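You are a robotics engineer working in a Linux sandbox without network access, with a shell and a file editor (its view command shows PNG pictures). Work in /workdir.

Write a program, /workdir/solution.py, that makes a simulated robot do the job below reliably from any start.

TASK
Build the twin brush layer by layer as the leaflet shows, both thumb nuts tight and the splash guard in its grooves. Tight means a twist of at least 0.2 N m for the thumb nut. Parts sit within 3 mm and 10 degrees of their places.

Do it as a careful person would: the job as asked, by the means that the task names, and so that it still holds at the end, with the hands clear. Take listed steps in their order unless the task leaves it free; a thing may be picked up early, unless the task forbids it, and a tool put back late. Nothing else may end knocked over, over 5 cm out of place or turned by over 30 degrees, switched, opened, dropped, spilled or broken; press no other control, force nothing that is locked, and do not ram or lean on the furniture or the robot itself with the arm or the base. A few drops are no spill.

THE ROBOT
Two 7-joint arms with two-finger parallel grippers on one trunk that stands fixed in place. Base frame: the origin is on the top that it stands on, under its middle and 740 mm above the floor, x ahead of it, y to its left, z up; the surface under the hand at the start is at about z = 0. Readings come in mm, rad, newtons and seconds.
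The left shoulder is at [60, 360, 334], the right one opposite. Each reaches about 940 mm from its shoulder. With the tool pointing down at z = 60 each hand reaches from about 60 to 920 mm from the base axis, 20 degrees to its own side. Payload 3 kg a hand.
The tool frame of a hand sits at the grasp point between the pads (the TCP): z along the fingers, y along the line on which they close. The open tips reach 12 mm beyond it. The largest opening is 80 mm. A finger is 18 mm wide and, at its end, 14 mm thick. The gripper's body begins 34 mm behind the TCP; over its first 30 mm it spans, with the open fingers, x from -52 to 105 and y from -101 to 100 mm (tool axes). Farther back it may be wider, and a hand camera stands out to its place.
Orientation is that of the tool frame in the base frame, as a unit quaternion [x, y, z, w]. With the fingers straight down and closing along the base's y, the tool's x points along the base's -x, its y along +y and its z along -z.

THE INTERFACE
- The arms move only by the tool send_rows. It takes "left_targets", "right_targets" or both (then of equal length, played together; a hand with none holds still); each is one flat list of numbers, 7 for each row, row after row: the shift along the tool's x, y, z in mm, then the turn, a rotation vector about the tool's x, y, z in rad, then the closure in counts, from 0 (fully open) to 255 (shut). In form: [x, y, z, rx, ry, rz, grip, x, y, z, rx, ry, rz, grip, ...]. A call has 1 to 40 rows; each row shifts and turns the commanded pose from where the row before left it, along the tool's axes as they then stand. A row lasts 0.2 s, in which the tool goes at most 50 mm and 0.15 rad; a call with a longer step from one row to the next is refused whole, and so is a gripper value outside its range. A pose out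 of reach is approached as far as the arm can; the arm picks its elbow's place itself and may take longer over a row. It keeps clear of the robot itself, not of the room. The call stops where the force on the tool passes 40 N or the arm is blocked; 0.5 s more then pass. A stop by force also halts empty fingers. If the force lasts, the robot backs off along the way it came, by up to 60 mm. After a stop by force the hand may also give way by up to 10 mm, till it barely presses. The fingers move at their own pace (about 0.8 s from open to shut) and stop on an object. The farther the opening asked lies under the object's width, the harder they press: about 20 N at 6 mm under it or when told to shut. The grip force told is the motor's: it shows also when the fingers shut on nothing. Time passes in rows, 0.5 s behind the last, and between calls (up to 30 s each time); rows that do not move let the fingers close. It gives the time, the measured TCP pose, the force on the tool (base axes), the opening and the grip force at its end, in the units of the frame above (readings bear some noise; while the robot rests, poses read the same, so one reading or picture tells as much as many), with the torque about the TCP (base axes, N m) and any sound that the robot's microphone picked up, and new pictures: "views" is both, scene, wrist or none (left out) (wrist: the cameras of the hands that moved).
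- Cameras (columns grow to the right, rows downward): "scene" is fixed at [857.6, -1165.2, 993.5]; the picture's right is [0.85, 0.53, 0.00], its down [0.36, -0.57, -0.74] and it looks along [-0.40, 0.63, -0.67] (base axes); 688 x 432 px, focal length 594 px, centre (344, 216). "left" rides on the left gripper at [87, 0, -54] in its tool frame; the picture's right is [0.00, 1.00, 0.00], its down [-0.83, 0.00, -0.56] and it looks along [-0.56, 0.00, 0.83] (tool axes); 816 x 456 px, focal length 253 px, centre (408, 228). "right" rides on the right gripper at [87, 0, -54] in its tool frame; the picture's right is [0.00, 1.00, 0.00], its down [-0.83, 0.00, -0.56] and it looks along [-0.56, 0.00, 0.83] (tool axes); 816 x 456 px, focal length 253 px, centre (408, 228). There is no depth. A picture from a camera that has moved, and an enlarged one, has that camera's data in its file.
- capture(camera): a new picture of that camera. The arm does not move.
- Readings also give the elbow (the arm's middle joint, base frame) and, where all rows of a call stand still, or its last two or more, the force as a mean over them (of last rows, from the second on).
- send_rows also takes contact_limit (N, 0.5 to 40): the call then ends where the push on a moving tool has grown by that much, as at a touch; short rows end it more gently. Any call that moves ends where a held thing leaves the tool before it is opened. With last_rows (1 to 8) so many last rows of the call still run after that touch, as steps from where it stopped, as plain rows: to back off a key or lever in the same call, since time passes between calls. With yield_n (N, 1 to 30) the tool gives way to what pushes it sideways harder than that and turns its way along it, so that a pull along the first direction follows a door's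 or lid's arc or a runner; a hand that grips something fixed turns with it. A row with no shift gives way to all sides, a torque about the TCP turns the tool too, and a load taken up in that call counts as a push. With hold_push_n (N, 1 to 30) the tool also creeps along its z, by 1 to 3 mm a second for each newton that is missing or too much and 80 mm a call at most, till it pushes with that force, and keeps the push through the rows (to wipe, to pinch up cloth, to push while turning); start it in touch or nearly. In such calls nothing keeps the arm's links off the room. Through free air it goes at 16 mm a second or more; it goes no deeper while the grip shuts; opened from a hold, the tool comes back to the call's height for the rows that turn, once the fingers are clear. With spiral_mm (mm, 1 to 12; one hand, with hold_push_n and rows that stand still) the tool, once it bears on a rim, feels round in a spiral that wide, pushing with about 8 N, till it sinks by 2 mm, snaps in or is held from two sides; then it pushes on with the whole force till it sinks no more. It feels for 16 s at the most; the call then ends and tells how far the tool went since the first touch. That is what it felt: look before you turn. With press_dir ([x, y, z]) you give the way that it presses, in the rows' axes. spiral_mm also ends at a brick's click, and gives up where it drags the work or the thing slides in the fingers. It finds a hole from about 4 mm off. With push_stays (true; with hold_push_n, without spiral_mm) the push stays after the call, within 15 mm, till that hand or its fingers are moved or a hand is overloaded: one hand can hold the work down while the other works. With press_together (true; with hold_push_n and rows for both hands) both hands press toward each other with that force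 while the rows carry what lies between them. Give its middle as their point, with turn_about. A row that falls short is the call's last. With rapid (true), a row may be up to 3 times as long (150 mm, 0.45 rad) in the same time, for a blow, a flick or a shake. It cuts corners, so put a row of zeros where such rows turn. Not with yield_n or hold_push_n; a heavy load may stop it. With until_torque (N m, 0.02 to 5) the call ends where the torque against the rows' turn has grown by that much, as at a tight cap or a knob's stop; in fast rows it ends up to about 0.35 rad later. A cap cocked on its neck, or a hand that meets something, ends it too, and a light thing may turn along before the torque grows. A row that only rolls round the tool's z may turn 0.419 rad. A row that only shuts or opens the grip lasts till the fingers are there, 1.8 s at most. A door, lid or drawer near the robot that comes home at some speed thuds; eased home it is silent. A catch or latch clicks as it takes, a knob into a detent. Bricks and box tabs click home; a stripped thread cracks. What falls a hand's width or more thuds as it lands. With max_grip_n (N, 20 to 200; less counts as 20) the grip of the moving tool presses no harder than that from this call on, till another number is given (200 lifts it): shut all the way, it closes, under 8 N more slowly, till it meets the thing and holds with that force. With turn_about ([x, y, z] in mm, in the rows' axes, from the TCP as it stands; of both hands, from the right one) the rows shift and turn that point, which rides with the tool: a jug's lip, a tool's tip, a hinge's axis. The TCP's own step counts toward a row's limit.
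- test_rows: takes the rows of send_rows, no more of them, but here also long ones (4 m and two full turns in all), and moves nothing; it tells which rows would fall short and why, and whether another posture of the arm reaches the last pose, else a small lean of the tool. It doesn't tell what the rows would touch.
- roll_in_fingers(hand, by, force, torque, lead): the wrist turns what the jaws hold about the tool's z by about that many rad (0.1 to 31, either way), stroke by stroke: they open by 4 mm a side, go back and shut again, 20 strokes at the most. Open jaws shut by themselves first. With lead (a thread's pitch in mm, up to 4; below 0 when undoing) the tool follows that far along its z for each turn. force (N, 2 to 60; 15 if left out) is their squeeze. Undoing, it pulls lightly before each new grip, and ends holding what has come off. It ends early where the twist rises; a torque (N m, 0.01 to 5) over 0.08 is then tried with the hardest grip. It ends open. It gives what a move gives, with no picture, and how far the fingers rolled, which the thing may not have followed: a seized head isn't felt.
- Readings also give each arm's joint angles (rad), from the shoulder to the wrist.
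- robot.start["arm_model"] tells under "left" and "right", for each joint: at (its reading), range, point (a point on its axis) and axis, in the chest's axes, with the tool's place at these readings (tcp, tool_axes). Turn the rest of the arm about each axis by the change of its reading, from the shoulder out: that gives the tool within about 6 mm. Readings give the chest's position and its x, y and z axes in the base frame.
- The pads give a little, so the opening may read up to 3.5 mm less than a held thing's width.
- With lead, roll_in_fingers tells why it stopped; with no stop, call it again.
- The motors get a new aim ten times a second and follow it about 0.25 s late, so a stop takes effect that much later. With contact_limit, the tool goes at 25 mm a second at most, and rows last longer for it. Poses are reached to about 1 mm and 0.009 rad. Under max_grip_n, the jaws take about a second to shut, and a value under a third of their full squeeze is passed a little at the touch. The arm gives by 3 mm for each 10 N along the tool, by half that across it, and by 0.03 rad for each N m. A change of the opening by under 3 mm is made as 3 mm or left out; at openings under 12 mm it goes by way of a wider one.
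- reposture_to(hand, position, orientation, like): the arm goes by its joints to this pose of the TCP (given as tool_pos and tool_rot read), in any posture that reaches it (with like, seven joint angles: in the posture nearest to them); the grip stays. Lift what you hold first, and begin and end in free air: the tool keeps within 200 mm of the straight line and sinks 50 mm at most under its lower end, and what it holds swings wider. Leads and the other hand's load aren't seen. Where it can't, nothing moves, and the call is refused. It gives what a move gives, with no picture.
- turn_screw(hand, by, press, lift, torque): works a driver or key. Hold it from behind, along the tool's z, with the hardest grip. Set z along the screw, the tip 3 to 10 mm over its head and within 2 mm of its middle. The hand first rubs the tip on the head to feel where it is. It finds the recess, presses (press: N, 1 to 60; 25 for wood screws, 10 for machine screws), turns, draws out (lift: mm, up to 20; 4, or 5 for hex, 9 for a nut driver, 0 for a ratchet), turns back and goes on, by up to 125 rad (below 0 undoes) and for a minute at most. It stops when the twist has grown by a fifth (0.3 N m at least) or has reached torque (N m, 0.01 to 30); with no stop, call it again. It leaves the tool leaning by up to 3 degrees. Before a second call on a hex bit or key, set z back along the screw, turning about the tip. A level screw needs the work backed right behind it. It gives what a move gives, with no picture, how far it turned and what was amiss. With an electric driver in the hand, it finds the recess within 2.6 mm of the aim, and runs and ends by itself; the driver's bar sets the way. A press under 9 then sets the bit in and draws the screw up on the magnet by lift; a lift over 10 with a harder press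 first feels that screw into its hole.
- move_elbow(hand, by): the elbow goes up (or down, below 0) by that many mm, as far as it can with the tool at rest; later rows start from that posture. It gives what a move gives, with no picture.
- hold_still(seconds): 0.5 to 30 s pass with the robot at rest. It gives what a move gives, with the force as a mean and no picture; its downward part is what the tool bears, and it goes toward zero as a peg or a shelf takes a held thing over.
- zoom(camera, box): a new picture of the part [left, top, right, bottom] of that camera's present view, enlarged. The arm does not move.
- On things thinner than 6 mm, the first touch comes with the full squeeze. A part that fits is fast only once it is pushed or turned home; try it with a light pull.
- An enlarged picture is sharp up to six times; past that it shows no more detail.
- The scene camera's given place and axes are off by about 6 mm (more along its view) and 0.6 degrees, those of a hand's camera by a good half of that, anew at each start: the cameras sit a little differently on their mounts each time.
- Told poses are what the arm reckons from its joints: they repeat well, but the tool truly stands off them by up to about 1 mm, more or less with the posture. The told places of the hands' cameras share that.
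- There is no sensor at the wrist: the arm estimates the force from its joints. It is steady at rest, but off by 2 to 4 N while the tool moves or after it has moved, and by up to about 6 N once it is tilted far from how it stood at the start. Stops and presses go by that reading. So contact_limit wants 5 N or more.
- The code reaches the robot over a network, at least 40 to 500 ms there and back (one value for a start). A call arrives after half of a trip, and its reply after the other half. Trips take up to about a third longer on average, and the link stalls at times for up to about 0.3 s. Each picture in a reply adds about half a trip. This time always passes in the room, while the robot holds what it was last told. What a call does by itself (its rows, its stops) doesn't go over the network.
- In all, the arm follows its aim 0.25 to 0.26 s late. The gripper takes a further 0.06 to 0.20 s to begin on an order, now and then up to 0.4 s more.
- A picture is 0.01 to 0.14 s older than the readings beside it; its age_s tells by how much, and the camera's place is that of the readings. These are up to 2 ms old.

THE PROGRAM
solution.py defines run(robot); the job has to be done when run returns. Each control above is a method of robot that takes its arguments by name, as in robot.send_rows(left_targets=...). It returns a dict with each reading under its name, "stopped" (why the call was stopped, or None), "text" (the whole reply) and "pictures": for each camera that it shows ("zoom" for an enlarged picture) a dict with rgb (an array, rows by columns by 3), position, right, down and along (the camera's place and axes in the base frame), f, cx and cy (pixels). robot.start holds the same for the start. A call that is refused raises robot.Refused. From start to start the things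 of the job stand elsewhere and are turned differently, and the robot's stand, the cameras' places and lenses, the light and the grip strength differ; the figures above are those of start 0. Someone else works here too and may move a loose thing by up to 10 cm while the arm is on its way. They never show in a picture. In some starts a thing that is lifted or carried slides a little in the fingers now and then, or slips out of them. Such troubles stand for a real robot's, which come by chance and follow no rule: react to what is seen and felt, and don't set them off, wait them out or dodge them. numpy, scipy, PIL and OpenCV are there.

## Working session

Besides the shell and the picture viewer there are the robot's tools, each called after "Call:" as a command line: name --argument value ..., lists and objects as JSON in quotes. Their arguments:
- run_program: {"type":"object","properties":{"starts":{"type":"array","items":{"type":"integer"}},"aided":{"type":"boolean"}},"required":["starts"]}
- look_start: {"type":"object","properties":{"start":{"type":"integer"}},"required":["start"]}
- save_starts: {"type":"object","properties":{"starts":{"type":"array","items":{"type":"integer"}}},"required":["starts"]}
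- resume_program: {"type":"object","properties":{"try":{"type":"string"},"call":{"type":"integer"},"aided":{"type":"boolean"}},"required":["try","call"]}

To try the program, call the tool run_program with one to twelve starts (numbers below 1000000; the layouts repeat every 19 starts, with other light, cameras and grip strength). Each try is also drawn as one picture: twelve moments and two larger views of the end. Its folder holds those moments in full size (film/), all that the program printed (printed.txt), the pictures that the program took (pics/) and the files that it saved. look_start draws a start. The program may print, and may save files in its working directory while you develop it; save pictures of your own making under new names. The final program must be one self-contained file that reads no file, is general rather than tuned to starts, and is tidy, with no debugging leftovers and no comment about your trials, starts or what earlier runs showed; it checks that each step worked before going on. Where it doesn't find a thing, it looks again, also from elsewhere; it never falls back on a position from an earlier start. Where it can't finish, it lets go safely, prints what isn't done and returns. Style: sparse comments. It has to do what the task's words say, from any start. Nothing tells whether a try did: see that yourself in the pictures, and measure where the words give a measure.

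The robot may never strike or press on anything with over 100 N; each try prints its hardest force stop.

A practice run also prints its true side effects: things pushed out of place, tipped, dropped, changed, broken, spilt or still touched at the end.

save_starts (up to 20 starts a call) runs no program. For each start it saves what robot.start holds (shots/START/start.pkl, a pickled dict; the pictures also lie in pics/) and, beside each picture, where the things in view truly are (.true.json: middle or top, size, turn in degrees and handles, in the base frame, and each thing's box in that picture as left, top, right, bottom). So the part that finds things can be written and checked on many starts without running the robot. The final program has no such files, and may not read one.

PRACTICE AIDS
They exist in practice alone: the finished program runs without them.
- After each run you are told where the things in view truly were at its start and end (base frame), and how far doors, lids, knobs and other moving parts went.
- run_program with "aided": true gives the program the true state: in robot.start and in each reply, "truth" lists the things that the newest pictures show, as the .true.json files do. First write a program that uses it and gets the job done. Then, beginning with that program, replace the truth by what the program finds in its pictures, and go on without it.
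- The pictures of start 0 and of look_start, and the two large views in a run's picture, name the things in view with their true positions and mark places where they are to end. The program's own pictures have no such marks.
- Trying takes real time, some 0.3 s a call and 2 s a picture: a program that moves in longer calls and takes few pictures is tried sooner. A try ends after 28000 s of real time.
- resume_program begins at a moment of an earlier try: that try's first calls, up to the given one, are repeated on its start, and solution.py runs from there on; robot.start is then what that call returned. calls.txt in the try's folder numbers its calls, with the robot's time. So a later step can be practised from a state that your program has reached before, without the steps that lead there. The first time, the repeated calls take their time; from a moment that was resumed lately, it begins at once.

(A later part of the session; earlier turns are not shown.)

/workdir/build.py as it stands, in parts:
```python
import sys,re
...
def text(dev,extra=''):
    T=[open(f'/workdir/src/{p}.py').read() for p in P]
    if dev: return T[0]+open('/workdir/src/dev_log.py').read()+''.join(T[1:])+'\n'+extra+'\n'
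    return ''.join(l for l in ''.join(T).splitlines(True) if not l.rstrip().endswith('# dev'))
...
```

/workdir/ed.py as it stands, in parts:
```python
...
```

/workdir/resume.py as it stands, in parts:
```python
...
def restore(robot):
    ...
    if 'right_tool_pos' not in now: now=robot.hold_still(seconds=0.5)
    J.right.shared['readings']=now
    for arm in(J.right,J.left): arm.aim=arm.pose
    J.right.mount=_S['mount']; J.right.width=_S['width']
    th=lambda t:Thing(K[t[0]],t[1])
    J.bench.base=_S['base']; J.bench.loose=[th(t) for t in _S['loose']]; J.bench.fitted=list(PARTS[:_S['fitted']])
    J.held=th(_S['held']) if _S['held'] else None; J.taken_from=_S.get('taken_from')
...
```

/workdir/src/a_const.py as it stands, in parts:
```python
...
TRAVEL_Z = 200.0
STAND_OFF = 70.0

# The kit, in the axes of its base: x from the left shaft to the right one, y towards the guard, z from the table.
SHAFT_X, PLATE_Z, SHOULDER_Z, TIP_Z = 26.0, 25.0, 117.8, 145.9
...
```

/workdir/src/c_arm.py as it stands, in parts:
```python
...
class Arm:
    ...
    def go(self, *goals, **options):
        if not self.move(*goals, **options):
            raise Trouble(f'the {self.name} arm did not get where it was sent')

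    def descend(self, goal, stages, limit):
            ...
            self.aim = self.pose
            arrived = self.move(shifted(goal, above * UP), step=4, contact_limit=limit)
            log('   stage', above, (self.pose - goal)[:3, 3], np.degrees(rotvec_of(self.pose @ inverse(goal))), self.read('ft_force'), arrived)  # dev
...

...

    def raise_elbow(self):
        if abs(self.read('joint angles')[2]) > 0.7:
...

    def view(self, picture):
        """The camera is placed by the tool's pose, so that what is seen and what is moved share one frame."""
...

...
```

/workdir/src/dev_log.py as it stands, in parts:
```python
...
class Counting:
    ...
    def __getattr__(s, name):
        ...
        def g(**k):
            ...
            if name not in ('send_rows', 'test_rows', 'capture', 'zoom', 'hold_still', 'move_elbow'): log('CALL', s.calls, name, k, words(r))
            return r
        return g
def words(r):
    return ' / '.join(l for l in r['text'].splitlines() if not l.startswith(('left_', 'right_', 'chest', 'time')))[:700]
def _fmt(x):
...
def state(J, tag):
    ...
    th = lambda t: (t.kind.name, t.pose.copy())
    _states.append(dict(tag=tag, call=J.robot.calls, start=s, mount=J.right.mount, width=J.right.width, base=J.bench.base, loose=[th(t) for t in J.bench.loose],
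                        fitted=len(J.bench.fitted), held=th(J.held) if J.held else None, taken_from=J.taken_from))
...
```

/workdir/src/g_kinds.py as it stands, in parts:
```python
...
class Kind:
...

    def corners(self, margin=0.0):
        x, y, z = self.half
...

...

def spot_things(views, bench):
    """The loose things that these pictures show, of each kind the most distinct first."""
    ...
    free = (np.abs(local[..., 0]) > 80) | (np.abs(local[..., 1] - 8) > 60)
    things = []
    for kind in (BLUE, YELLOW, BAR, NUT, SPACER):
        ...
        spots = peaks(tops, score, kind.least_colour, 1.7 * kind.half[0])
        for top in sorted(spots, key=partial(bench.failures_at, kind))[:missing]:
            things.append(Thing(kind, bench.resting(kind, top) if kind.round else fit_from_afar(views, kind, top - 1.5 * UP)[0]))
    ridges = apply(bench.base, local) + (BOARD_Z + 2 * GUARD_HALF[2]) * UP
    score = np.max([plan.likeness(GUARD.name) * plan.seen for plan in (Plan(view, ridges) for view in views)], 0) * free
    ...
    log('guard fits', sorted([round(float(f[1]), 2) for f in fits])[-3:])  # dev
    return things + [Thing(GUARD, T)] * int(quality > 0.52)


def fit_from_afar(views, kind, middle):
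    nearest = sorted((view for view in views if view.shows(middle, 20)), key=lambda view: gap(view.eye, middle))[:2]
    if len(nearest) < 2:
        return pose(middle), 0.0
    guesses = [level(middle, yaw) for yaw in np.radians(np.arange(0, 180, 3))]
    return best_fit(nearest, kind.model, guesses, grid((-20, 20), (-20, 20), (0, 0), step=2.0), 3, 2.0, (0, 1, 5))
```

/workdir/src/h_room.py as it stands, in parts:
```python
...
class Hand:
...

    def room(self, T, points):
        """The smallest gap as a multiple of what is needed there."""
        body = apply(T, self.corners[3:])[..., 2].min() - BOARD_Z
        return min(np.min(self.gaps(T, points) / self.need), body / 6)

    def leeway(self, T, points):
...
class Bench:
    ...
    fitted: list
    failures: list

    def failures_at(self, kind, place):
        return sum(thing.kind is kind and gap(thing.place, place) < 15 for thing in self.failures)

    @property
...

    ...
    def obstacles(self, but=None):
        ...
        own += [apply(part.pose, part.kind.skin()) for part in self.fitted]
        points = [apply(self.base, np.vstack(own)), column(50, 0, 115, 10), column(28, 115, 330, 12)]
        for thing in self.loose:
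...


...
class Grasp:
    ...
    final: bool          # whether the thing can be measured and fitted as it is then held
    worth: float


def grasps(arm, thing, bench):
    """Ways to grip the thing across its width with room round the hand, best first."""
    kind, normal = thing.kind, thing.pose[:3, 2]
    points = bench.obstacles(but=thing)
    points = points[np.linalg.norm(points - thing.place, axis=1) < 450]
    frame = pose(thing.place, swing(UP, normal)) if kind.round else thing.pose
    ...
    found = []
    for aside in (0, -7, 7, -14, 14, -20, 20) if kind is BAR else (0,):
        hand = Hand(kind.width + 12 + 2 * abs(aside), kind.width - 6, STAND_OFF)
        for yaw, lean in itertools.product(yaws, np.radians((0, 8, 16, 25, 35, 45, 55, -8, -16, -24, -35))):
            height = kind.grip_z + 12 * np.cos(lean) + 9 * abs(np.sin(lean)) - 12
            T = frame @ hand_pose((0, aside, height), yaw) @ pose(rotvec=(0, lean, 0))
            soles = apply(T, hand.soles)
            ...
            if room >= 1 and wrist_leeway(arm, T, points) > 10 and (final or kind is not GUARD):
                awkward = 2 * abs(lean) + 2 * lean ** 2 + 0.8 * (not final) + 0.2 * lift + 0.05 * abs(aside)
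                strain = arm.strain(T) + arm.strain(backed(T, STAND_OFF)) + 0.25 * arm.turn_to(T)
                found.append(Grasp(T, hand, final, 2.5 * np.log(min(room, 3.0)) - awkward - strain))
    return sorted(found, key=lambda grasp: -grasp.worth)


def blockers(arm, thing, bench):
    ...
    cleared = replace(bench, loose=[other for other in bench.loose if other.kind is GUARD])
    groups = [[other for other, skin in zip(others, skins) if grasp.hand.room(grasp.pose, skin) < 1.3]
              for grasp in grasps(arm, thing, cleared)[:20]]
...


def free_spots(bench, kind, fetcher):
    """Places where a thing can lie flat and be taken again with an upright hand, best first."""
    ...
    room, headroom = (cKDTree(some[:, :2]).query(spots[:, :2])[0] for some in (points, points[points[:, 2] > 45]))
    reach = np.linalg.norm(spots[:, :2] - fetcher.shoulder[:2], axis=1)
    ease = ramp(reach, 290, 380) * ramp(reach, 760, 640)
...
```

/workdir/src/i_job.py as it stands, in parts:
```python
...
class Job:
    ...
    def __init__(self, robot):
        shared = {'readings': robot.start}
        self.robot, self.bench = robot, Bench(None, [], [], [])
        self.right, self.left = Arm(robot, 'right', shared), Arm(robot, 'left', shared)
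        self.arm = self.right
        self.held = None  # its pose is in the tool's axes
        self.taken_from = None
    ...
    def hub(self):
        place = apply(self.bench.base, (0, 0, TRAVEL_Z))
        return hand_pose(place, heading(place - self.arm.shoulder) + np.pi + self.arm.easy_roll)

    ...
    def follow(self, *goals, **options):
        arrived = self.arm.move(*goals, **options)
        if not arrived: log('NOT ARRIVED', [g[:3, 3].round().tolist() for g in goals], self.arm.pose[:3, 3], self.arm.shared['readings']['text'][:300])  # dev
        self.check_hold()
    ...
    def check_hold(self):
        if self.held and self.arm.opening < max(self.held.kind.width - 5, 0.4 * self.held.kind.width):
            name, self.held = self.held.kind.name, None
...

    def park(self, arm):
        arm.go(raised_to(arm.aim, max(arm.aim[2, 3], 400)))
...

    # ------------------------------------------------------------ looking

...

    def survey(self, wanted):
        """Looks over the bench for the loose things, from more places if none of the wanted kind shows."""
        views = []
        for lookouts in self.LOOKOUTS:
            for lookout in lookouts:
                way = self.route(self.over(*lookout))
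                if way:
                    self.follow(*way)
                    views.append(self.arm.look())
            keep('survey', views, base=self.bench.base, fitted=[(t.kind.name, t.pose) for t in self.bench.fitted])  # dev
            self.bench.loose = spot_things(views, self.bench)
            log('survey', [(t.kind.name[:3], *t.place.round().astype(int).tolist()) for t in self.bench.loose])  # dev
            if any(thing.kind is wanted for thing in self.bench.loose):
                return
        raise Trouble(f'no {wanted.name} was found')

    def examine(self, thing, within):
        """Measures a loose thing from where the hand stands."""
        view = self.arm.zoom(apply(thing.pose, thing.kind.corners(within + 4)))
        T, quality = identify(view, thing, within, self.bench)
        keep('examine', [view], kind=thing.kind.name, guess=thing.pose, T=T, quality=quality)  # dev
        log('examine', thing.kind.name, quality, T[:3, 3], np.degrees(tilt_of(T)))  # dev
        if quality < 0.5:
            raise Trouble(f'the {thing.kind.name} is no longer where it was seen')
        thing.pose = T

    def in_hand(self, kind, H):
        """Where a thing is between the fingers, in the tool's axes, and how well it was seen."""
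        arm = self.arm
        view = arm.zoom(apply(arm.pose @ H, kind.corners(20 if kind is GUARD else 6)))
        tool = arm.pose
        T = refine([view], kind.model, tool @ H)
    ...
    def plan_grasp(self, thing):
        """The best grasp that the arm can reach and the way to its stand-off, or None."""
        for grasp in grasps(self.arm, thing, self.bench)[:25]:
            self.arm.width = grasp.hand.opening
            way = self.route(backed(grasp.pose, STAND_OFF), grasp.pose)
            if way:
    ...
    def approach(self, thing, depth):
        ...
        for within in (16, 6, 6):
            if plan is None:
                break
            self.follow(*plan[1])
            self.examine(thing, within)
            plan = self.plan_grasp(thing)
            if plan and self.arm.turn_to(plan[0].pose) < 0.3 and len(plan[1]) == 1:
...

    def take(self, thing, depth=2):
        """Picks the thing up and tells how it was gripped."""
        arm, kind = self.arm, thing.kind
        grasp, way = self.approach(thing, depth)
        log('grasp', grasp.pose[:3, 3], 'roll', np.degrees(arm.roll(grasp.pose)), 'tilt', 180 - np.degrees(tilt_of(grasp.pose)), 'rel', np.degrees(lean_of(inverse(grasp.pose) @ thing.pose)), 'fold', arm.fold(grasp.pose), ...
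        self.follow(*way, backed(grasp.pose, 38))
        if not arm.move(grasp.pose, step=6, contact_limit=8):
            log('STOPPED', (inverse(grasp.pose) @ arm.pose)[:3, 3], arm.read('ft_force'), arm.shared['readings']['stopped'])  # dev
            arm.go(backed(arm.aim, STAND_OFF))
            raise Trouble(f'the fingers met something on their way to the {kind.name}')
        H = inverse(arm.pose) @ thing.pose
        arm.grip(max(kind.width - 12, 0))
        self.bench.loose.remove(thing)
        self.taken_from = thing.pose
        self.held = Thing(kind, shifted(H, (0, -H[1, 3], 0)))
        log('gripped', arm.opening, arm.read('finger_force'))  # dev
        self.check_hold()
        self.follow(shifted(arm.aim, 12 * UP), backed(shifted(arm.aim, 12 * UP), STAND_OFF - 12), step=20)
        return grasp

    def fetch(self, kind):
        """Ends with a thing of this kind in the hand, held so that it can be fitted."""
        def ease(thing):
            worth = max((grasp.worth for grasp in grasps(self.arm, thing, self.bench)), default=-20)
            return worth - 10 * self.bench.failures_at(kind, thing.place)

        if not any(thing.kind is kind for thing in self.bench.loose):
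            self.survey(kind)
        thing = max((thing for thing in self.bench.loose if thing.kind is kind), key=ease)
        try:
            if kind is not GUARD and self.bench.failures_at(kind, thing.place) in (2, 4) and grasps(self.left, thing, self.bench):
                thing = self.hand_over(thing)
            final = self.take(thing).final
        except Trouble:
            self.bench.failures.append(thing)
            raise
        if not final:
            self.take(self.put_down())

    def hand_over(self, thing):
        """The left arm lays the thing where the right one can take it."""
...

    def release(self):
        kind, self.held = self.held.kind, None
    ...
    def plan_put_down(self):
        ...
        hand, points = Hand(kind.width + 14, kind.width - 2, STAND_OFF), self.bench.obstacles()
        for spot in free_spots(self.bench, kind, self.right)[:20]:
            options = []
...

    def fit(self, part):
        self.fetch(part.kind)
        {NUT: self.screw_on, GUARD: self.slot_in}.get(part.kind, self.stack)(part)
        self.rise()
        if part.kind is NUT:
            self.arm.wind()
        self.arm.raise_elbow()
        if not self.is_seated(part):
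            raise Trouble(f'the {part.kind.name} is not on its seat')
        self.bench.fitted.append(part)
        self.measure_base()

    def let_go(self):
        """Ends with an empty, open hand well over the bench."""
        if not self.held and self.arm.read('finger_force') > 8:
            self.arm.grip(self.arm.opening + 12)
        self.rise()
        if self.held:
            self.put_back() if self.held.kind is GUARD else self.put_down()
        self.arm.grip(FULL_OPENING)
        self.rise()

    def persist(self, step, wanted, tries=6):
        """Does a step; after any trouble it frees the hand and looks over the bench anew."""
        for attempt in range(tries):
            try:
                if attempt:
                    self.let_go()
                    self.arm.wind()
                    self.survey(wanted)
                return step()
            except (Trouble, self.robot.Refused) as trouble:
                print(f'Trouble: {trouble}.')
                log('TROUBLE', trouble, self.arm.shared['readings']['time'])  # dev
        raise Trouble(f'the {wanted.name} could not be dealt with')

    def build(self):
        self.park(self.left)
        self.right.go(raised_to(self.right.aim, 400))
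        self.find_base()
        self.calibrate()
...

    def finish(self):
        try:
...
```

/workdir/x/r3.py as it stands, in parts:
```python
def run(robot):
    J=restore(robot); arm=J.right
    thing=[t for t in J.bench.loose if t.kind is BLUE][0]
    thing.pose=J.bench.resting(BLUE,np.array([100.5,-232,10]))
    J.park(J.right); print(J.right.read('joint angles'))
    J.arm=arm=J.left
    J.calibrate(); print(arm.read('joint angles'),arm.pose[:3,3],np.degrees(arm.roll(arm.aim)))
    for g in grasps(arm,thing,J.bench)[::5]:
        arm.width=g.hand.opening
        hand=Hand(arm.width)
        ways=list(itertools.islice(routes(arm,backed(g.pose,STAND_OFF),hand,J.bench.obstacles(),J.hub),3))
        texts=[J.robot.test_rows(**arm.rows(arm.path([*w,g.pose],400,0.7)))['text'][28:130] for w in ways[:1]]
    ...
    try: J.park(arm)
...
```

```bash
cd /workdir && cp -r src src_023 && cat > s.py <<'E'
from ed import *
# dev wrapper: anomalies
rep('src/dev_log.py',"""            return r
        return g""","""            if 'leant' in r['text'] or 'force on the tool passed' in r['text'] or 'blocked' in r['text'] or 'thud' in r['text'] or 'crack' in r['text']:
                log('ANOMALY call', s.calls, name, 't', r.get('time'), r.get('right_tool_pos'), r.get('right_joint angles'), words(r))
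                if 'leant' in r['text'] or 'force on the tool passed' in r['text']: print('ANOMALY', s.calls, words(r)[-260:])
            return r
        return g""")
rep('src/dev_log.py',"if not l.startswith(('left_', 'right_', 'chest', 'time')))","if not l.startswith(('left_', 'right_', 'chest', 'time', 'right joints allow', 'left joints allow')))")
rep(J,"self.arm.shared['readings']['text'][:300])  # dev","self.arm.read('joint angles'), words(self.arm.shared['readings']))  # dev")
# hand
rep(R,'''    def room(self, T, points):
        """The smallest gap as a multiple of what is needed there."""
        body = apply(T, self.corners[3:])[..., 2].min() - BOARD_Z
        return min(np.min(self.gaps(T, points) / self.need), body / 6)
''','''    def room_from(self, T, points):
        """The smallest gap as a multiple of what is needed there."""
        return np.min(self.gaps(T, points) / self.need)

    def room(self, T, points):
        """The same, with the gap between the hand's body and the board."""
        return min(self.room_from(T, points), (apply(T, self.corners[3:])[..., 2].min() - BOARD_Z) / 5)
''')
rep(R,'''    failures: list

    def failures_at(self, kind, place):
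        return sum(thing.kind is kind and gap(thing.place, place) < 15 for thing in self.failures)
''','''    phantoms: list       # things that a closer look did not bear out
    misses: list         # poses at which gripping failed

    def doubt(self, kind, place):
        return sum(thing.kind is kind and gap(thing.place, place) < 15 for thing in self.phantoms)
''')
rep(R,"column(50, 0, 115, 10), column(28, 115, 330, 12)]","column(62, 0, 130, 10), column(40, 130, 330, 12)]")
rep(R,"np.radians((0, 8, 16, 25, 35, 45, 55, -8, -16, -24, -35))","np.radians((0, 8, 16, 25, 33, 40, 45, 50, 55, -8, -16, -24, -35))")
rep(R,"""                found.append(Grasp(T, hand, final, 2.5 * np.log(min(room, 3.0)) - awkward - strain))""",
"""                tried = 3 * sum(ramp(apart(T, miss), 50, 0) for miss in bench.misses)
                found.append(Grasp(T, hand, final, 2.5 * np.log(min(room, 3.0)) - awkward - strain - tried))""")
rep(R,"grasp.hand.room(grasp.pose, skin) < 1.3","grasp.hand.room_from(grasp.pose, skin) < 1.3")
rep(R,'''    worth: float

''','''    worth: float

    @property
    def way_out(self):
        lifted = shifted(self.pose, 12 * UP)
        return lifted, backed(lifted, STAND_OFF - 12)

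''')
rep(G,"key=partial(bench.failures_at, kind)","key=partial(bench.doubt, kind)")
rep(J,"Bench(None, [], [], [])","Bench(None, [], [], [], [])")
rep(J,"self.route(backed(grasp.pose, STAND_OFF), grasp.pose)","self.route(backed(grasp.pose, STAND_OFF), grasp.pose, *grasp.way_out)")
rep(J,"self.follow(shifted(arm.aim, 12 * UP), backed(shifted(arm.aim, 12 * UP), STAND_OFF - 12), step=20)","self.follow(*grasp.way_out, step=20)")
E
python3 s.py && cat > s.py <<'E'
from plan_all import *
import base64,zlib
out=[]
for n in range(19):
    J=layout(n)
    hard=[t for t in J.bench.loose if t.kind is not GUARD and (gap(t.place,(60,-360))<215 or gap(t.place,(0,0))<185)]
    out.append((n,J.bench.base,[(t.kind.name,t.pose) for t in hard]))
    print(n,len(J.bench.loose),' '.join('%s(%d,%d,t%d)'%(t.kind.name[:3],*t.place[:2],np.degrees(tilt_of(t.pose))) for t in hard))
pickle.dump(out,open('hard.pkl','wb'))
E
python3 s.py
```

```text
0 16 yel(225,-270,t19) spa(111,8,t0) blu(121,-170,t16)
1 16 blu(100,-232,t10) thu(135,40,t0)
2 16 blu(221,-353,t0) spa(40,-208,t0)
3 16 blu(120,-184,t10) blu(212,-285,t8) spa(102,-55,t0)
4 16 blu(270,-341,t9) spa(78,-126,t21)
5 16 blu(248,-257,t0) spa(126,-40,t0)
6 16 spa(92,-148,t17) blu(144,36,t0)
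7 16 blu(267,-367,t0) blu(208,-290,t0) spa(112,-118,t0)
8 16 blu(164,-195,t0) spa(105,-88,t0)
9 16 blu(248,-294,t17) blu(149,-172,t0)
10 16 yel(241,-364,t0) spa(45,-160,t0)
11 16 blu(250,-304,t15) blu(146,-192,t17)
12 16 blu(214,-260,t17) blu(119,-207,t0) yel(246,-379,t0)
13 16 blu(90,-202,t0) blu(264,-420,t0) thu(142,4,t0)
14 16 spa(100,-121,t0)
15 16 yel(269,-364,t0) spa(117,-43,t0)
16 16 blu(216,-262,t17) blu(104,-164,t10) spa(136,-27,t0)
17 16 blu(201,-246,t18) blu(76,-206,t0) spa(115,-42,t0) blu(171,34,t0)
18 16 blu(197,-247,t16) blu(239,-357,t0) spa(123,-106,t0)
```

```bash
cd /workdir && python3 - <<'E'
import pickle
H=pickle.load(open('hard.pkl','rb'))
L=[(n,k,p.round(4).tolist()) for n,b,ts in H for k,p in ts]
open('x/r4.py','w').write('HARD='+repr(L)+'''
def run(robot):
    J=restore(robot); arm=J.right; J.bench.fitted=list(PARTS); J.bench.loose=[]; J.held=None
    K={k.name:k for k in(BLUE,YELLOW,SPACER,BAR,NUT,GUARD)}
    for n,k,p in HARD:
        thing=Thing(K[k],np.array(p)); J.bench.loose=[thing]; J.bench.misses=[]
        for rep in range(3):
            c=J.robot.calls; plan=J.plan_grasp(thing); s='%d %s(%d,%d) n%d tests %d '%(n,k[:3],*thing.place[:2],len(grasps(arm,thing,J.bench)),J.robot.calls-c); ok=True
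            if plan:
                g,way=plan; s+='rel %.0f fold %.0f '%(np.degrees(lean_of(inverse(g.pose)@thing.pose)),arm.fold(g.pose))
                ok=arm.move(*way,backed(g.pose,38)) and arm.move(g.pose,step=6,contact_limit=8); q=arm.read('joint angles')
                if not ok: s+='FAIL '+words(arm.shared['readings'])[:150]; J.bench.misses.append(g.pose); arm.move(backed(arm.aim,70))
                elif not arm.move(*g.way_out,step=20): s+='OUT FAIL'
                s+=' q3 %.1f q5 %.1f q6 %.1f'%(q[2],q[4],q[5])
            else: s+='NO PLAN'
            try: J.travel(J.hub); arm.raise_elbow()
            except Trouble as e: print(s,e,arm.read('joint angles')); return
            print(s)
            if ok: break
''')
E
python3 resume.py 023_start4 list x | tail -2; tail -2 runs/023_start4/calls.txt; python3 resume.py 023_start4 17 x/r4.py; sed -i 's/J.bench.loose=\[th(t)/J.bench.loose=[th(t)/' resume.py
```

```text
16 529 STEP thumb nut [ 26.   0. 141.]
17 626 STEP splash guard [ 0.  50.3 75. ]
653 863.5 s send_rows
654 864.8 s send_rows
resume at call 626 STEP splash guard [ 0.  50.3 75. ]
```

Call:
resume_program --try "023_start4" --call 654 --aided true

```text
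start 4: the program ran to its end; ended at 1513 s after 424 calls; force stops 0; side effects: none; picture: runs/031_start4/film.png
truly, at the start (base frame, mm): blue brush ring middle [203.0, -193.0, 16.0], turned 90.0 degrees; spacer middle [626.0, -404.0, 16.0], turned 176.0 degrees; yellow brush ring middle [441.0, -570.0, 7.0], turned 141.0 degrees; spacer middle [438.0, -59.0, 16.0], turned 157.0 degrees; blue brush ring middle [339.0, -134.0, 16.0], turned -23.0 degrees; spacer middle [590.0, -226.0, 16.0], turned 152.0 degrees; yellow brush ring middle [544.0, -340.0, 16.0], turned -12.0 degrees; spacer middle [244.0, -23.0, 16.0], turned -72.0 degrees; blue brush ring middle [270.0, -341.0, 10.0], turned 111.0 degrees; spacer middle [667.0, -346.0, 16.0], turned -167.0 degrees; yellow brush ring middle [544.0, -474.0, 16.0], turned 10.0 degrees; spacer middle [78.0, -126.0, 13.0], turned -173.0 degrees; blue brush ring middle [327.0, 95.0, 15.0], turned 128.0 degrees; spacer middle [624.0, -514.0, 16.0], turned -106.0 degrees; bridge bar middle [357.0, -322.0, 21.0], turned -45.0 degrees; splash guard middle [283.0, 35.0, 59.0], turned -45.0 degrees
truly, at the end (base frame, mm): blue brush ring middle [409.0, -232.0, 88.0], turned 134.0 degrees; spacer middle [445.0, -269.0, 60.0], turned -166.0 degrees; yellow brush ring middle [445.0, -269.0, 102.0], turned 133.0 degrees; spacer middle [445.0, -269.0, 88.0], turned 74.0 degrees; blue brush ring middle [410.0, -232.0, 32.0], turned -45.0 degrees; spacer middle [409.0, -232.0, 74.0], turned -166.0 degrees; yellow brush ring middle [445.0, -269.0, 74.0], turned 14.0 degrees; spacer middle [410.0, -232.0, 102.0], turned -106.0 degrees; blue brush ring middle [410.0, -232.0, 116.0], turned 74.0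 degrees; spacer middle [445.0, -269.0, 32.0], turned -166.0 degrees; yellow brush ring middle [445.0, -269.0, 46.0], turned 14.0 degrees; spacer middle [446.0, -269.0, 116.0], turned 134.0 degrees; blue brush ring middle [410.0, -232.0, 60.0], turned 74.0 degrees; bridge bar middle [427.0, -251.0, 127.0], turned -47.0 degrees; splash guard middle [463.0, -216.0, 75.0], turned -46.0 degrees; thumb nut middle [446.0, -270.0, 141.0], turned 164.0 degrees
24  q3 2.3 q5 0.5 q6 0.5
12 blu(214,-260) n28 tests 1 rel 50 fold 232  q3 0.6 q5 -0.5 q6 0.6
12 blu(119,-207) n24 tests 10 rel 33 fold 223  q3 0.7 q5 -0.7 q6 0.6
12 yel(246,-379) n45 tests 1 rel 25 fold 215  q3 0.1 q5 -0.2 q6 0.4
13 blu(90,-202) n15 tests 7 rel 33 fold 220  q3 0.8 q5 -0.6 q6 0.6
13 blu(264,-420) n70 tests 1 rel 25 fold 239  q3 2.4 q5 0.7 q6 0.5
13 thu(142,4) n89 tests 1 rel 0 fold 302 FAIL right hand out of reach, approached as far as the arm can: row 3 (row 3: the arm would meet the robot's body; short by 5.0 mm and 0.0 rad) q3 2.8 q5 0.4 q6 0.2
13 thu(142,4) n89 tests 1 rel -0 fold 302 FAIL right hand out of reach, approached as far as the arm can: row 3 (row 3: the arm would meet the robot's body; short by 3.0 mm and 0.0 rad) q3 2.8 q5 0.5 q6 0.2
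13 thu(142,4) n89 tests 1 rel -0 fold 302 FAIL right hand out of reach, approached as far as the arm can: row 3 (row 3: the arm would meet the robot's body; short by 4.0 mm and 0.0 rad) q3 2.8 q5 0.4 q6 0.2
14 spa(100,-121) n28 tests 1 rel 25 fold 222  q3 2.4 q5 1.3 q6 0.6
15 yel(269,-364) n29 tests 1 rel 25 fold 236  q3 2.5 q5 0.6 q6 0.5
15 spa(117,-43) n53 tests 1 rel 0 fold 256 FAIL right hand out of reach, approached as far as the arm can: row 3 (row 3: the arm would meet the robot's body; short by 5.0 mm and 0.0 rad) q3 2.7 q5 0.7 q6 0.1
15 spa(117,-43) n53 tests 1 rel -8 fold 265 FAIL right hand out of reach, approached as far as the arm can: row 5 (row 5: the arm would meet the robot's body; short by 5.0 mm and 0.0 rad) q3 2.1 q5 1.3 q6 0.6
15 spa(117,-43) n53 tests 1 rel -8 fold 242  q3 0.6 q5 0.6 q6 -0.2
16 blu(216,-262) n28 tests 1 rel 50 fold 232  q3 0.7 q5 -0.6 q6 0.6
16 blu(104,-164) n30 tests 1 rel 40 fold 230  q3 0.8 q5 -0.2 q6 0.5
16 spa(136,-27) n80 tests 1 rel 0 fold 274  q3 0.4 q5 -1.2 q6 0.2
17 blu(201,-246) n26 tests 1 rel 50 fold 228  q3 0.6 q5 -0.2 q6 0.5
17 blu(76,-206) n10 tests 4 rel 33 fold 209 OUT FAIL q3 0.8 q5 -0.4 q6 0.5
17 spa(115,-42) n51 tests 1 rel -8 fold 257 OUT FAIL q3 2.3 q5 1.5 q6 0.5
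17 blu(171,34) n202 tests 1 rel 0 fold 338  q3 2.5 q5 1.0 q6 0.3
18 blu(197,-247) n31 tests 1 rel 50 fold 232  q3 2.5 q5 0.3 q6 0.6
18 blu(239,-357) n36 tests 4 rel 25 fold 208 FAIL right hand out of reach, approached as far as the arm can: row 2 (row 2: the arm would meet the robot's body; short by 5.0 mm and 0.0 rad) q3 1.2 q5 -0.4 q6 0.5
18 blu(239,-357) n36 tests 10 rel 33 fold 219  q3 2.4 q5 -0.2 q6 0.4
18 spa(123,-106) n59 tests 1 rel 25 fold 255  q3 2.5 q5 1.0 q6 0.6
```

```bash
cd /workdir && head -32 runs/031_start4/printed.txt | cut -c1-250 | sed 's/right hand out of reach, approached as far as the arm can: //'; grep ANOM runs/031_start4/log.txt | cut -c1-300
```

```text
0 yel(225,-270) n26 tests 1 rel 45 fold 220  q3 0.6 q5 -0.1 q6 0.5
0 spa(111,8) n33 tests 1 rel -16 fold 313  q3 0.6 q5 0.3 q6 0.2
0 blu(121,-170) n28 tests 1 rel 45 fold 234  q3 2.1 q5 0.9 q6 0.7
1 blu(100,-232) n15 tests 43 NO PLAN
1 thu(135,40) n102 tests 1 rel -0 fold 334  q3 0.5 q5 -0.9 q6 0.3
2 blu(221,-353) n28 tests 10 rel 33 fold 221  q3 0.6 q5 -0.5 q6 0.6
2 spa(40,-208) n7 tests 4 rel 40 fold 214  q3 2.3 q5 1.1 q6 0.9
3 blu(120,-184) n36 tests 1 rel 40 fold 230  q3 2.2 q5 0.8 q6 0.7
3 blu(212,-285) n38 tests 1 rel 40 fold 221  q3 0.6 q5 -0.3 q6 0.5
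3 spa(102,-55) n31 tests 1 rel -16 fold 262  q3 0.6 q5 0.5 q6 0.2
4 blu(270,-341) n42 tests 1 rel 25 fold 204  q3 2.3 q5 1.0 q6 0.4
4 spa(78,-126) n2 tests 1 rel 50 fold 203  q3 0.6 q5 1.3 q6 0.4
5 blu(248,-257) n58 tests 1 rel 25 fold 235  q3 0.3 q5 -0.4 q6 0.5
5 spa(126,-40) n64 tests 1 rel 0 fold 260  q3 0.0 q5 -0.8 q6 0.0
6 spa(92,-148) n18 tests 1 rel 50 fold 239  q3 0.8 q5 0.3 q6 0.5
6 blu(144,36) n110 tests 1 rel 0 fold 333  q3 0.3 q5 -0.7 q6 0.2
7 blu(267,-367) n35 tests 1 rel 25 fold 234  q3 0.4 q5 -0.3 q6 0.4
7 blu(208,-290) n17 tests 13 rel 33 fold 223  q3 0.6 q5 -0.6 q6 0.6
7 spa(112,-118) n39 tests 1 rel 25 fold 241  q3 0.9 q5 0.1 q6 0.3
8 blu(164,-195) n62 tests 1 rel 25 fold 218  q3 2.2 q5 0.6 q6 0.5
8 spa(105,-88) n44 tests 1 rel 25 fold 252  q3 0.9 q5 0.2 q6 0.3
9 blu(248,-294) n26 tests 1 rel 45 fold 236  q3 2.5 q5 0.5 q6 0.6
9 blu(149,-172) n73 tests 1 rel 25 fold 231  q3 2.4 q5 0.4 q6 0.5
10 yel(241,-364) n38 tests 1 rel 25 fold 210  q3 2.4 q5 0.7 q6 0.5
10 spa(45,-160) n3 tests 1 rel 40 fold 211  q3 0.8 q5 0.8 q6 0.4
11 blu(250,-304) n28 tests 1 rel 40 fold 224  q3 0.4 q5 -0.2 q6 0.4
11 blu(146,-192) n28 tests 1 rel 45 fold 224  q3 2.3 q5 0.5 q6 0.5
12 blu(214,-260) n28 tests 1 rel 50 fold 232  q3 0.6 q5 -0.5 q6 0.6
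12 blu(119,-207) n24 tests 10 rel 33 fold 223  q3 0.7 q5 -0.7 q6 0.6
12 yel(246,-379) n45 tests 1 rel 25 fold 215  q3 0.1 q5 -0.2 q6 0.4
13 blu(90,-202) n15 tests 7 rel 33 fold 220  q3 0.8 q5 -0.6 q6 0.6
13 blu(264,-420) n70 tests 1 rel 25 fold 239  q3 2.4 q5 0.7 q6 0.5grep: runs/031_start4/log.txt: No such file or directory
```

```bash
cd /workdir && python3 - <<'E'
from ed import *
rep(R,"column(62, 0, 130, 10), column(40, 130, 330, 12)]","column(50, 0, 115, 10), column(28, 115, 330, 12)]")
E
cat > x/r3.py <<'E'
import re
def run(robot):
    J=restore(robot); arm=J.right
    thing=[t for t in J.bench.loose if t.kind is BLUE][0]
    thing.pose=J.bench.resting(BLUE,np.array([100.5,-232,10]))
    J.travel(J.hub)
    frame=pose(thing.place, swing(UP, thing.pose[:3,2])); pts=J.bench.obstacles(thing)
    for off in (0,8):
     for lean in (45,50,55,60):
      s='off %d lean %d: '%(off,lean); l=np.radians(lean)
      for yaw in range(-180,-50,15):
        height = 7 + 12 * np.cos(l) + 9 * abs(np.sin(l)) - 12
        T = frame @ hand_pose((0, 0, height), np.radians(yaw)) @pose((-off,0,0))@ pose(rotvec=(0, l, 0))
        S=backed(T,STAND_OFF)
        t=J.robot.test_rows(**arm.rows(arm.path([backed(T,(200-T[2,3])/-T[2,2]),S,T],400,0.7)))['text']
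        m=re.search(r'row (\d+): (.*?);.*?short by ([\d.]+)',t)
        hand=Hand(70,52,STAND_OFF)
        s+='%d[%s f%.0f r%.1f] '%(yaw,'OK' if not m else m[1]+('B' if 'body' in m[2] else 'J'+m[2][6])+m[3][:-2],arm.fold(T),hand.room(T,pts))
      print(s)
E
python3 resume.py 023_start1 12 x/r3.py
```

```text
resume at call 341 STEP blue ring [-26.   0. 116.]
```

Call:
resume_program --try "023_start1" --call 341 --aided true

```text
start 1: the program ran to its end; ended at 398 s after 74 calls; force stops 0; side effects: none; picture: runs/032_start1/film.png
truly, at the start (base frame, mm): blue brush ring middle [283.0, -425.0, 10.0], turned 37.0 degrees; spacer middle [691.0, -337.0, 14.0], turned -66.0 degrees; yellow brush ring middle [393.0, -464.0, 16.0], turned -134.0 degrees; spacer middle [265.0, -177.0, 16.0], turned 88.0 degrees; blue brush ring middle [449.0, -168.0, 16.0], turned 43.0 degrees; spacer middle [477.0, -368.0, 16.0], turned 39.0 degrees; yellow brush ring middle [592.0, -384.0, 16.0], turned -12.0 degrees; spacer middle [203.0, -43.0, 16.0], turned 28.0 degrees; blue brush ring middle [100.0, -232.0, 11.0], turned 105.0 degrees; spacer middle [497.0, -244.0, 16.0], turned -119.0 degrees; yellow brush ring middle [489.0, -489.0, 16.0], turned 46.0 degrees; blue brush ring middle [281.0, 46.0, 16.0], turned -145.0 degrees; spacer middle [607.0, -645.0, 16.0], turned -168.0 degrees; bridge bar middle [322.0, -357.0, 21.0], turned -45.0 degrees; splash guard middle [247.0, 0.0, 59.0], turned -45.0 degrees; thumb nut middle [135.0, 40.0, 18.0], turned 163.0 degrees
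truly, at the end (base frame, mm): blue brush ring middle [374.0, -268.0, 32.0], turned 75.0 degrees; spacer middle [691.0, -337.0, 14.0], turned -66.0 degrees; yellow brush ring middle [411.0, -305.0, 46.0], turned -109.0 degrees; spacer middle [374.0, -268.0, 74.0], turned 75.0 degrees; blue brush ring middle [374.0, -268.0, 60.0], turned 75.0 degrees; yellow brush ring middle [410.0, -305.0, 74.0], turned -45.0 degrees; spacer middle [375.0, -268.0, 102.0], turned -45.0 degrees; blue brush ring middle [100.0, -232.0, 11.0], turned 105.0 degrees; spacer middle [374.0, -268.0, 46.0], turned -105.0 degrees; yellow brush ring middle [411.0, -305.0, 102.0], turned 76.0 degrees; spacer middle [411.0, -305.0, 88.0], turned 134.0 degrees; blue brush ring middle [374.0, -268.0, 88.0], turned 135.0 degrees; bridge bar middle [352.0, -106.0, 14.0], turned -15.0 degrees; splash guard middle [248.0, 0.0, 59.0], turned -45.0 degrees; thumb nut middle [135.0, 40.0, 18.0], turned 163.0 degrees; thumb nut middle [656.0, -450.0, 18.0], turned 34.0 degrees
off 0 lean 45: -180[3B18 f162 r2.3] -165[4B50 f174 r3.0] -150[4B47 f185 r3.4] -135[3B45 f195 r3.7] -120[3B46 f202 r3.4] -105[3B36 f207 r3.0] -90[4B37 f209 r0.0] -75[2B28 f208 r0.0] -60[1J288 f204 r0.0] 
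off 0 lean 50: -180[3B7 f178 r1.2] -165[4B45 f191 r1.8] -150[4B32 f203 r2.2] -135[4B28 f214 r2.4] -120[3B23 f222 r2.2] -105[4B19 f227 r1.7] -90[2B24 f228 r0.0] -75[2B53 f227 r0.0] -60[1J271 f223 r-0.1] 
off 0 lean 55: -180[4B69 f196 r-0.0] -165[4B41 f209 r0.5] -150[4B16 f222 r0.9] -135[4B12 f233 r1.1] -120[4B9 f241 r0.9] -105[4B6 f246 r0.4] -90[2B24 f248 r-0.1] -75[2B91 f247 r-0.7] -60[2B146 f242 r-1.4] 
off 0 lean 60: -180[4B63 f214 r-1.3] -165[4B38 f228 r-0.8] -150[OK f241 r-0.4] -135[OK f252 r-0.2] -120[OK f261 r-0.4] -105[OK f266 r-0.8] -90[3B221 f268 r-1.4] -75[2B134 f267 r-2.0] -60[3B182 f262 r-2.6] 
off 8 lean 45: -180[4B71 f166 r2.5] -165[4B44 f179 r3.3] -150[4B36 f191 r3.7] -135[3B32 f201 r4.0] -120[3B28 f209 r3.7] -105[3B28 f214 r3.3] -90[2B12 f216 r0.0] -75[2B30 f214 r0.0] -60[1J288 f210 r0.0] 
off 8 lean 50: -180[4B63 f183 r1.4] -165[4B32 f197 r2.0] -150[4B19 f209 r2.4] -135[4B16 f220 r2.7] -120[3B12 f228 r2.4] -105[4B7 f233 r2.0] -90[2B24 f235 r0.0] -75[2B65 f234 r0.0] -60[2B125 f229 r-0.0] 
off 8 lean 55: -180[4B57 f201 r0.2] -165[4B28 f215 r0.7] -150[4B4 f228 r1.2] -135[OK f239 r1.4] -120[OK f247 r1.1] -105[OK f253 r0.7] -90[2B29 f255 r0.0] -75[2B104 f253 r-0.6] -60[2B151 f249 r-1.3] 
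off 8 lean 60: -180[4B53 f219 r-1.1] -165[4B7 f234 r-0.6] -150[OK f247 r-0.1] -135[OK f258 r0.1] -120[OK f267 r-0.2] -105[OK f273 r-0.6] -90[3B212 f275 r-1.2] -75[2B136 f273 r-1.8] -60[3B184 f268 r-2.5]
```

```bash
cd /workdir && cat > s.py <<'E'
from ed import *
# grasps: off-centre for strong leans
rep(R,"""    for aside in (0, -7, 7, -14, 14, -20, 20) if kind is BAR else (0,):
""","""    leans = [(lean, 0) for lean in np.radians((0, 8, 16, 25, 33, 40, 45, 50, 55, -8, -16, -24, -35))]
    leans += [(lean, 8) for lean in np.radians((50, 55)) if kind.round]
    for aside in (0, -7, 7, -14, 14, -20, 20) if kind is BAR else (0,):
""")
rep(R,"for yaw, lean in itertools.product(yaws, np.radians((0, 8, 16, 25, 33, 40, 45, 50, 55, -8, -16, -24, -35))):","for yaw, (lean, short) in itertools.product(yaws, leans):")
rep(R,"T = frame @ hand_pose((0, aside, height), yaw) @ pose(rotvec=(0, lean, 0))","T = frame @ hand_pose((0, aside, height), yaw) @ pose((-short, 0, 0), (0, lean, 0))")
rep(R,"+ 0.2 * lift + 0.05 * abs(aside)","+ 0.2 * (lift + short) + 0.05 * abs(aside)")
rep(R,"def free_spots(bench, kind, fetcher):","def free_spots(bench, kind, arm):")
rep(R,"fetcher.shoulder","arm.shoulder")
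# arm
sub(C,"    def raise_elbow(self):","    def view(self, picture):",'''    @property
    def twist(self):
        """How far the upper arm is turned out of its usual posture."""
        return abs(self.read('joint angles')[2])

    def raise_elbow(self):
        self.note(self.robot.move_elbow(hand=self.name, by=200), self.aim)

    def reposture(self, T):
        """Goes by the joints to this pose, in the posture that the arm began with."""
        like = [*self.robot.start[f'{self.name}_joint angles'][:6], self.wrist_middle]
        self.note(self.robot.reposture_to(hand=self.name, position=T[:3, 3].tolist(), like=[float(q) for q in like],
                                          orientation=Rotation.from_matrix(T[:3, :3]).as_quat().tolist()))

''')
rep(C,"        arrived = self.move(shifted","        arrived = self.move(shifted") if False else None
rep(C,"""        if not self.move(*goals, **options):
            raise""","""        if not self.move(*goals, **options):
            log('GO FAILED', self.name, [g[:3, 3].round().tolist() for g in goals], self.pose[:3, 3], words(self.shared['readings']))  # dev
            raise""")
# survey
sub(G,"    ridges = apply(bench.base, local)","def fit_from_afar",'''    return things


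def spot_guards(views, bench):
    """Where these pictures suggest that the guard stands, likeliest first."""
    ridges, free = bench_lattice(bench)
    ridges[..., 2] = BOARD_Z + 2 * GUARD_HALF[2]
    score = np.max([plan.likeness(GUARD.name) * plan.seen for plan in (Plan(view, ridges) for view in views)], 0) * free
    fits = [fit_from_afar(views, GUARD, top - GUARD_HALF[2] * UP) for top in peaks(ridges, score, GUARD.least_colour, 70)[:10]]
    log('guard fits', [(*f[0][:2, 3].round().tolist(), round(float(f[1]), 2)) for f in sorted(fits, key=lambda fit: -fit[1])[:3]])  # dev
    return [Thing(GUARD, T) for T, quality in sorted(fits, key=lambda fit: -fit[1]) if quality > 0.38]


''')
sub(G,"def spot_things(views, bench):","    things = []",'''def bench_lattice(bench):
    """Points all over the bench, and which of them lie beside the base."""
    local = lattice((-520, 540), (-340, 200), 0, 2.0)
    return apply(bench.base, local), (np.abs(local[..., 0]) > 80) | (np.abs(local[..., 1] - 8) > 60)


def spot_things(views, bench):
    """The things that these pictures show lying about, of each kind the most distinct first."""
    tops, free = bench_lattice(bench)
    tops[..., 2] = bench.ground(tops) + 13
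    plans = [Plan(view, tops) for view in views]
''')
sub(J,"    def survey(self, wanted):","    def examine(",'''    def survey(self, wanted):
        """Looks over the bench for the loose things, from more places if none of the wanted kind shows."""
        views, guards = [], [thing for thing in self.bench.loose if thing.kind is GUARD and wanted is not GUARD]
        for lookouts in self.LOOKOUTS:
            for lookout in lookouts:
                way = self.route(self.over(*lookout))
                if way:
                    self.follow(*way)
                    views.append(self.arm.look())
            if not views:
                continue
            keep('survey', views, base=self.bench.base, fitted=[(t.kind.name, t.pose) for t in self.bench.fitted])  # dev
            guards = guards or self.find_guard(views)
            self.bench.loose = spot_things(views, self.bench) + guards
            log('survey', [(t.kind.name[:3], *t.place.round().astype(int).tolist()) for t in self.bench.loose])  # dev
            if guards and any(thing.kind is wanted for thing in self.bench.loose):
                return
        raise Trouble(f'no {wanted.name if guards else GUARD.name} was found')

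    def find_guard(self, views):
        """From afar other long edges look like the guard, so each likely one gets a closer look."""
        for guard in spot_guards(views, self.bench):
            ways = (self.route(guard.pose @ hand_pose((0, -side * 60, 260), -side * np.pi / 2)) for side in (1, -1))
            way = min(filter(None, ways), key=lambda way: self.arm.turn_to(way[-1]), default=None)
            if way:
                self.follow(*way)
                if self.examine(guard, 8):
                    return [guard]
        return []

''')
sub(J,"    def examine(","    def in_hand(",'''    def examine(self, thing, within):
        """Measures a loose thing from where the hand stands; False if it is not there."""
        view = self.arm.zoom(apply(thing.pose, thing.kind.corners(within + 4)))
        T, quality = identify(view, thing, within, self.bench)
        keep('examine', [view], kind=thing.kind.name, guess=thing.pose, T=T, quality=quality)  # dev
        log('examine', thing.kind.name, quality, T[:3, 3], np.degrees(tilt_of(T)))  # dev
        if quality > 0.5:
            thing.pose = T
        else:
            self.bench.phantoms.append(thing)
        return quality > 0.5

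''')
rep(J,"            self.examine(thing, within)\n","            if not self.examine(thing, within):\n                raise Trouble(f'the {thing.kind.name} is no longer where it was seen')\n")
rep(J,"grasps(self.arm, thing, self.bench)[:25]","grasps(self.arm, thing, self.bench)[:40]")
rep(J,"""        if plan is None:
            raise Trouble(f'the {thing.kind.name} cannot be gripped""","""        if plan is None:
            self.bench.misses.append(thing.pose)
            raise Trouble(f'the {thing.kind.name} cannot be gripped""")
sub(J,"    def take(self, thing, depth=2):","    def release(self):",'''    def take(self, thing, depth=2):
        """Picks the thing up and tells how it was gripped."""
        grasp, way = self.approach(thing, depth)
        log('grasp', grasp.pose[:3, 3], 'roll', np.degrees(self.arm.roll(grasp.pose)), 'tilt', 180 - np.degrees(tilt_of(grasp.pose)), 'rel', np.degrees(lean_of(inverse(grasp.pose) @ thing.pose)), 'fold', self.arm.fold(grasp.pose), 'room', grasp.hand.room(grasp.pose, self.bench.obstacles(thing)))  # dev
        try:
            self.follow(*way, backed(grasp.pose, 38))
            self.close_on(thing, grasp)
        except Trouble:
            self.bench.misses.append(grasp.pose)
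            raise
        self.arm.move(grasp.way_out[0], step=20)
        self.follow(grasp.way_out[1], step=20)
        return grasp

    def close_on(self, thing, grasp):
        arm, kind = self.arm, thing.kind
        if not arm.move(grasp.pose, step=6, contact_limit=8):
            log('STOPPED', (inverse(grasp.pose) @ arm.pose)[:3, 3], arm.read('ft_force'), arm.read('joint angles'), words(arm.shared['readings']))  # dev
            raise Trouble(f'the fingers did not get round the {kind.name}')
        H = inverse(arm.pose) @ thing.pose
        arm.grip(max(kind.width - 12, 0))
        log('gripped', arm.opening, arm.read('finger_force'))  # dev
        if not kind.fills(arm.opening):
            raise Trouble(f'the fingers did not close on the {kind.name}')
        self.bench.loose.remove(thing)
        self.held, self.taken_from = Thing(kind, shifted(H, (0, -H[1, 3], 0))), thing.pose

    def fetch(self, kind):
        """Ends with a thing of this kind in the hand, held so that it can be fitted."""
        def ease(thing):
            worth = max((grasp.worth for grasp in grasps(self.arm, thing, self.bench)), default=-20)
            setbacks = sum(gap(miss[:3, 3], thing.place) < 15 for miss in self.bench.misses) + self.bench.doubt(kind, thing.place)
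            return worth - 10 * setbacks

        if not any(thing.kind is kind for thing in self.bench.loose):
            self.survey(kind)
        if not self.take(max((thing for thing in self.bench.loose if thing.kind is kind), key=ease)).final:
            self.take(self.put_down())

''')
rep(J,"self.held and self.arm.opening < max(self.held.kind.width - 5, 0.4 * self.held.kind.width):","self.held and not self.held.kind.fills(self.arm.opening):")
rep(G,"    def corners(self, margin=0.0):",'''    def fills(self, opening):
        return max(self.width - 5, 0.4 * self.width) < opening < self.width + 4

    def corners(self, margin=0.0):''')
rep(J,"free_spots(self.bench, kind, self.right)","free_spots(self.bench, kind, arm)")
sub(J,"    def park(self, arm):","    # ------------------------------------------------------------ looking",'''    def untwist(self):
        """Near its own foot the arm may wind itself into a posture that leads nowhere; this takes it out again."""
        arm = self.arm
        if arm.twist > 1.3 or self.route(self.hub) is None:
            arm.move(raised_to(arm.aim, 400))
            arm.reposture(raised_to(self.hub, 400))
            log('REPOSTURE', arm.read('joint angles'))  # dev
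            self.travel(self.hub)
        elif arm.twist > 0.7:
            arm.raise_elbow()

''')
rep(J,"""        self.right, self.left = Arm(robot, 'right', shared), Arm(robot, 'left', shared)
        self.arm = self.right
""","""        self.arm, self.idle_arm = Arm(robot, 'right', shared), Arm(robot, 'left', shared)
""")
sub(J,"    def fit(self, part):","    def finish(self):",'''    def fit(self, part):
        self.fetch(part.kind)
        {NUT: self.screw_on, GUARD: self.slot_in}.get(part.kind, self.stack)(part)
        self.check_off(part)

    def check_off(self, part):
        self.rise()
        if part.kind is NUT:
            self.arm.wind()
        self.untwist()
        if not self.is_seated(part):
            raise Trouble(f'the {part.kind.name} is not on its seat')
        self.bench.fitted.append(part)
        self.measure_base()

    def refit(self, part):
        """After trouble the part may be on its seat, part of the way there or anywhere on the bench."""
        kind, seat_z = part.kind, part.pose[2, 3]
        self.travel(self.hub)
        self.measure_base()
        found = self.find_on_base(part, 3, 3 if kind is GUARD else TIP_Z + kind.half[2] - seat_z)
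        if found is None:
            self.survey(kind)
            self.fit(part)
        elif kind is NUT:
            self.arm.width = NUT.width + 12
            self.travel(hand_pose(apply(self.bench.base, found[:3, 3]) + 40 * UP, yaw_and_tilt(self.hub)[0]))
            self.tighten(part)
            self.check_off(part)
        elif found[2, 3] < seat_z + 3:
            self.check_off(part)
        else:
            self.bench.loose.append(Thing(kind, self.bench.base @ found))
            self.take(self.bench.loose[-1])
            self.stack(part)
            self.check_off(part)

    def let_go(self):
        """Ends with an empty, open hand well over the bench."""
        if not self.held and self.arm.read('finger_force') > 8:
            self.arm.grip(self.arm.opening + 12)
        self.rise()
        self.untwist()
        if self.held:
            self.put_back() if self.held.kind is GUARD else self.put_down()
        self.arm.grip(FULL_OPENING)
        self.rise()
        self.arm.wind()

    def persist(self, done, step, retry, tries=7):
        """Does a step; after any trouble it frees the hand and tries again."""
        for attempt in range(tries):
            try:
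                if attempt:
                    self.let_go()
                return None if done() else retry() if attempt else step()
            except Exception as trouble:
                print(f'Trouble: {trouble}.')
                log('TROUBLE', repr(trouble), self.arm.shared['readings']['time'])  # dev
                if not isinstance(trouble, Trouble): import traceback; traceback.print_exc()  # dev
        raise Trouble('the trouble does not go away')

    def clear_the_way(self):
        self.survey(BAR)
        self.make_room()

    def build(self):
        for arm in (self.idle_arm, self.arm):
            arm.go(raised_to(arm.aim, 400))
        self.idle_arm.go(hand_pose(PARKING, heading(PARKING - self.idle_arm.shoulder) + np.pi))
        self.find_base()
        self.calibrate()
        self.persist(lambda: False, self.clear_the_way, self.clear_the_way)
        for part in PARTS:
            state(self, f'STEP {part.kind.name} {part.place}')  # dev
            self.persist(lambda: part in self.bench.fitted, partial(self.fit, part), partial(self.refit, part))

''')
rep(A,"STAND_OFF = 70.0\n","STAND_OFF = 70.0\nPARKING = np.array([280.0, 260.0, 420.0])\n")
rep('src/dev_log.py',"mount=J.right.mount, width=J.right.width","mount=J.arm.mount, width=J.arm.width")
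rep('resume.py',"""    J.right.shared['readings']=now
    for arm in(J.right,J.left): arm.aim=arm.pose
    J.right.mount=_S['mount']; J.right.width=_S['width']""","""    J.arm.shared['readings']=now
    J.arm.aim=J.arm.pose
    J.arm.mount=_S['mount']; J.arm.width=_S['width']""")
E
python3 s.py && python3 build.py dev && python3 -c "import solution" && grep -n "self.left\|self.right\|failures\|hand_over" src/*.py | grep -v "^src/dev_\(collect\|phys\|stage\)\|x_roll"; python3 -c "
import pickle; s=pickle.load(open('shots/0/start.pkl','rb')); print([k for k in s])"
```

```text
['stopped', 'text', 'time', 'left_tool_pos', 'left_tool_rot', 'left_ft_force', 'left_torque', 'left_opening', 'left_finger_force', 'left_joint angles', 'left_elbow', 'right_tool_pos', 'right_tool_rot', 'right_ft_force', 'right_torque', 'right_opening', 'right_finger_force', 'right_joint angles', 'right_elbow', 'chest position', 'chest axes', 'pictures', 'arm_model']Traceback (most recent call last):
  File "/workdir/s.py", line 14, in <module>
    sub(C,"    def raise_elbow(self):","    def view(self, picture):",'''    @property
    ~~~^^^^^^^^^^^^^^^^^^^^^^^^^^^^^^^^^^^^^^^^^^^^^^^^^^^^^^^^^^^^^^^^^^^^^^^^^^^^^^^
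        def twist(self):
        ^^^^^^^^^^^^^^^^
    ...<11 lines>...
    
    
    ''')
    ^^^^
  File "/workdir/ed.py", line 2, in sub
    s=open(p).read(); i=s.index(a); j=s.index(b,i+1) if b else len(s)
                        ~~~~~~~^^^
ValueError: substring not found
```

```bash
cd /workdir && cat ed.py; grep -n "raise_elbow" src/*.py; grep -n "^# -----" src/b_geom.py src/c_arm.py
```

```text
def sub(p,a,b,new):
    s=open(p).read(); i=s.index(a); j=s.index(b,i+1) if b else len(s)
    open(p,'w').write(s[:i]+new+s[j:])
def rep(p,a,b):
    s=open(p).read(); assert a in s,a; open(p,'w').write(s.replace(a,b))
M,J,R,G,C,A,E,F,B=['/workdir/src/%s.py'%n for n in 'f_models i_job h_room g_kinds a_const c_arm e_see d_fit b_geom'.split()]
src/c_arm.py:157:    def raise_elbow(self):
src/dev_collect.py:23:    mv(R,at(0,0,210,270)); R.raise_elbow()
src/dev_phys.py:16:    mv(R,raised_to(R.pose,330),at(0,0,210,180)); R.raise_elbow()
src/i_job.py:486:        self.arm.raise_elbow()
src/b_geom.py:1:# ---------------------------------------------------------------- geometry
src/c_arm.py:1:# ---------------------------------------------------------------- arms
```

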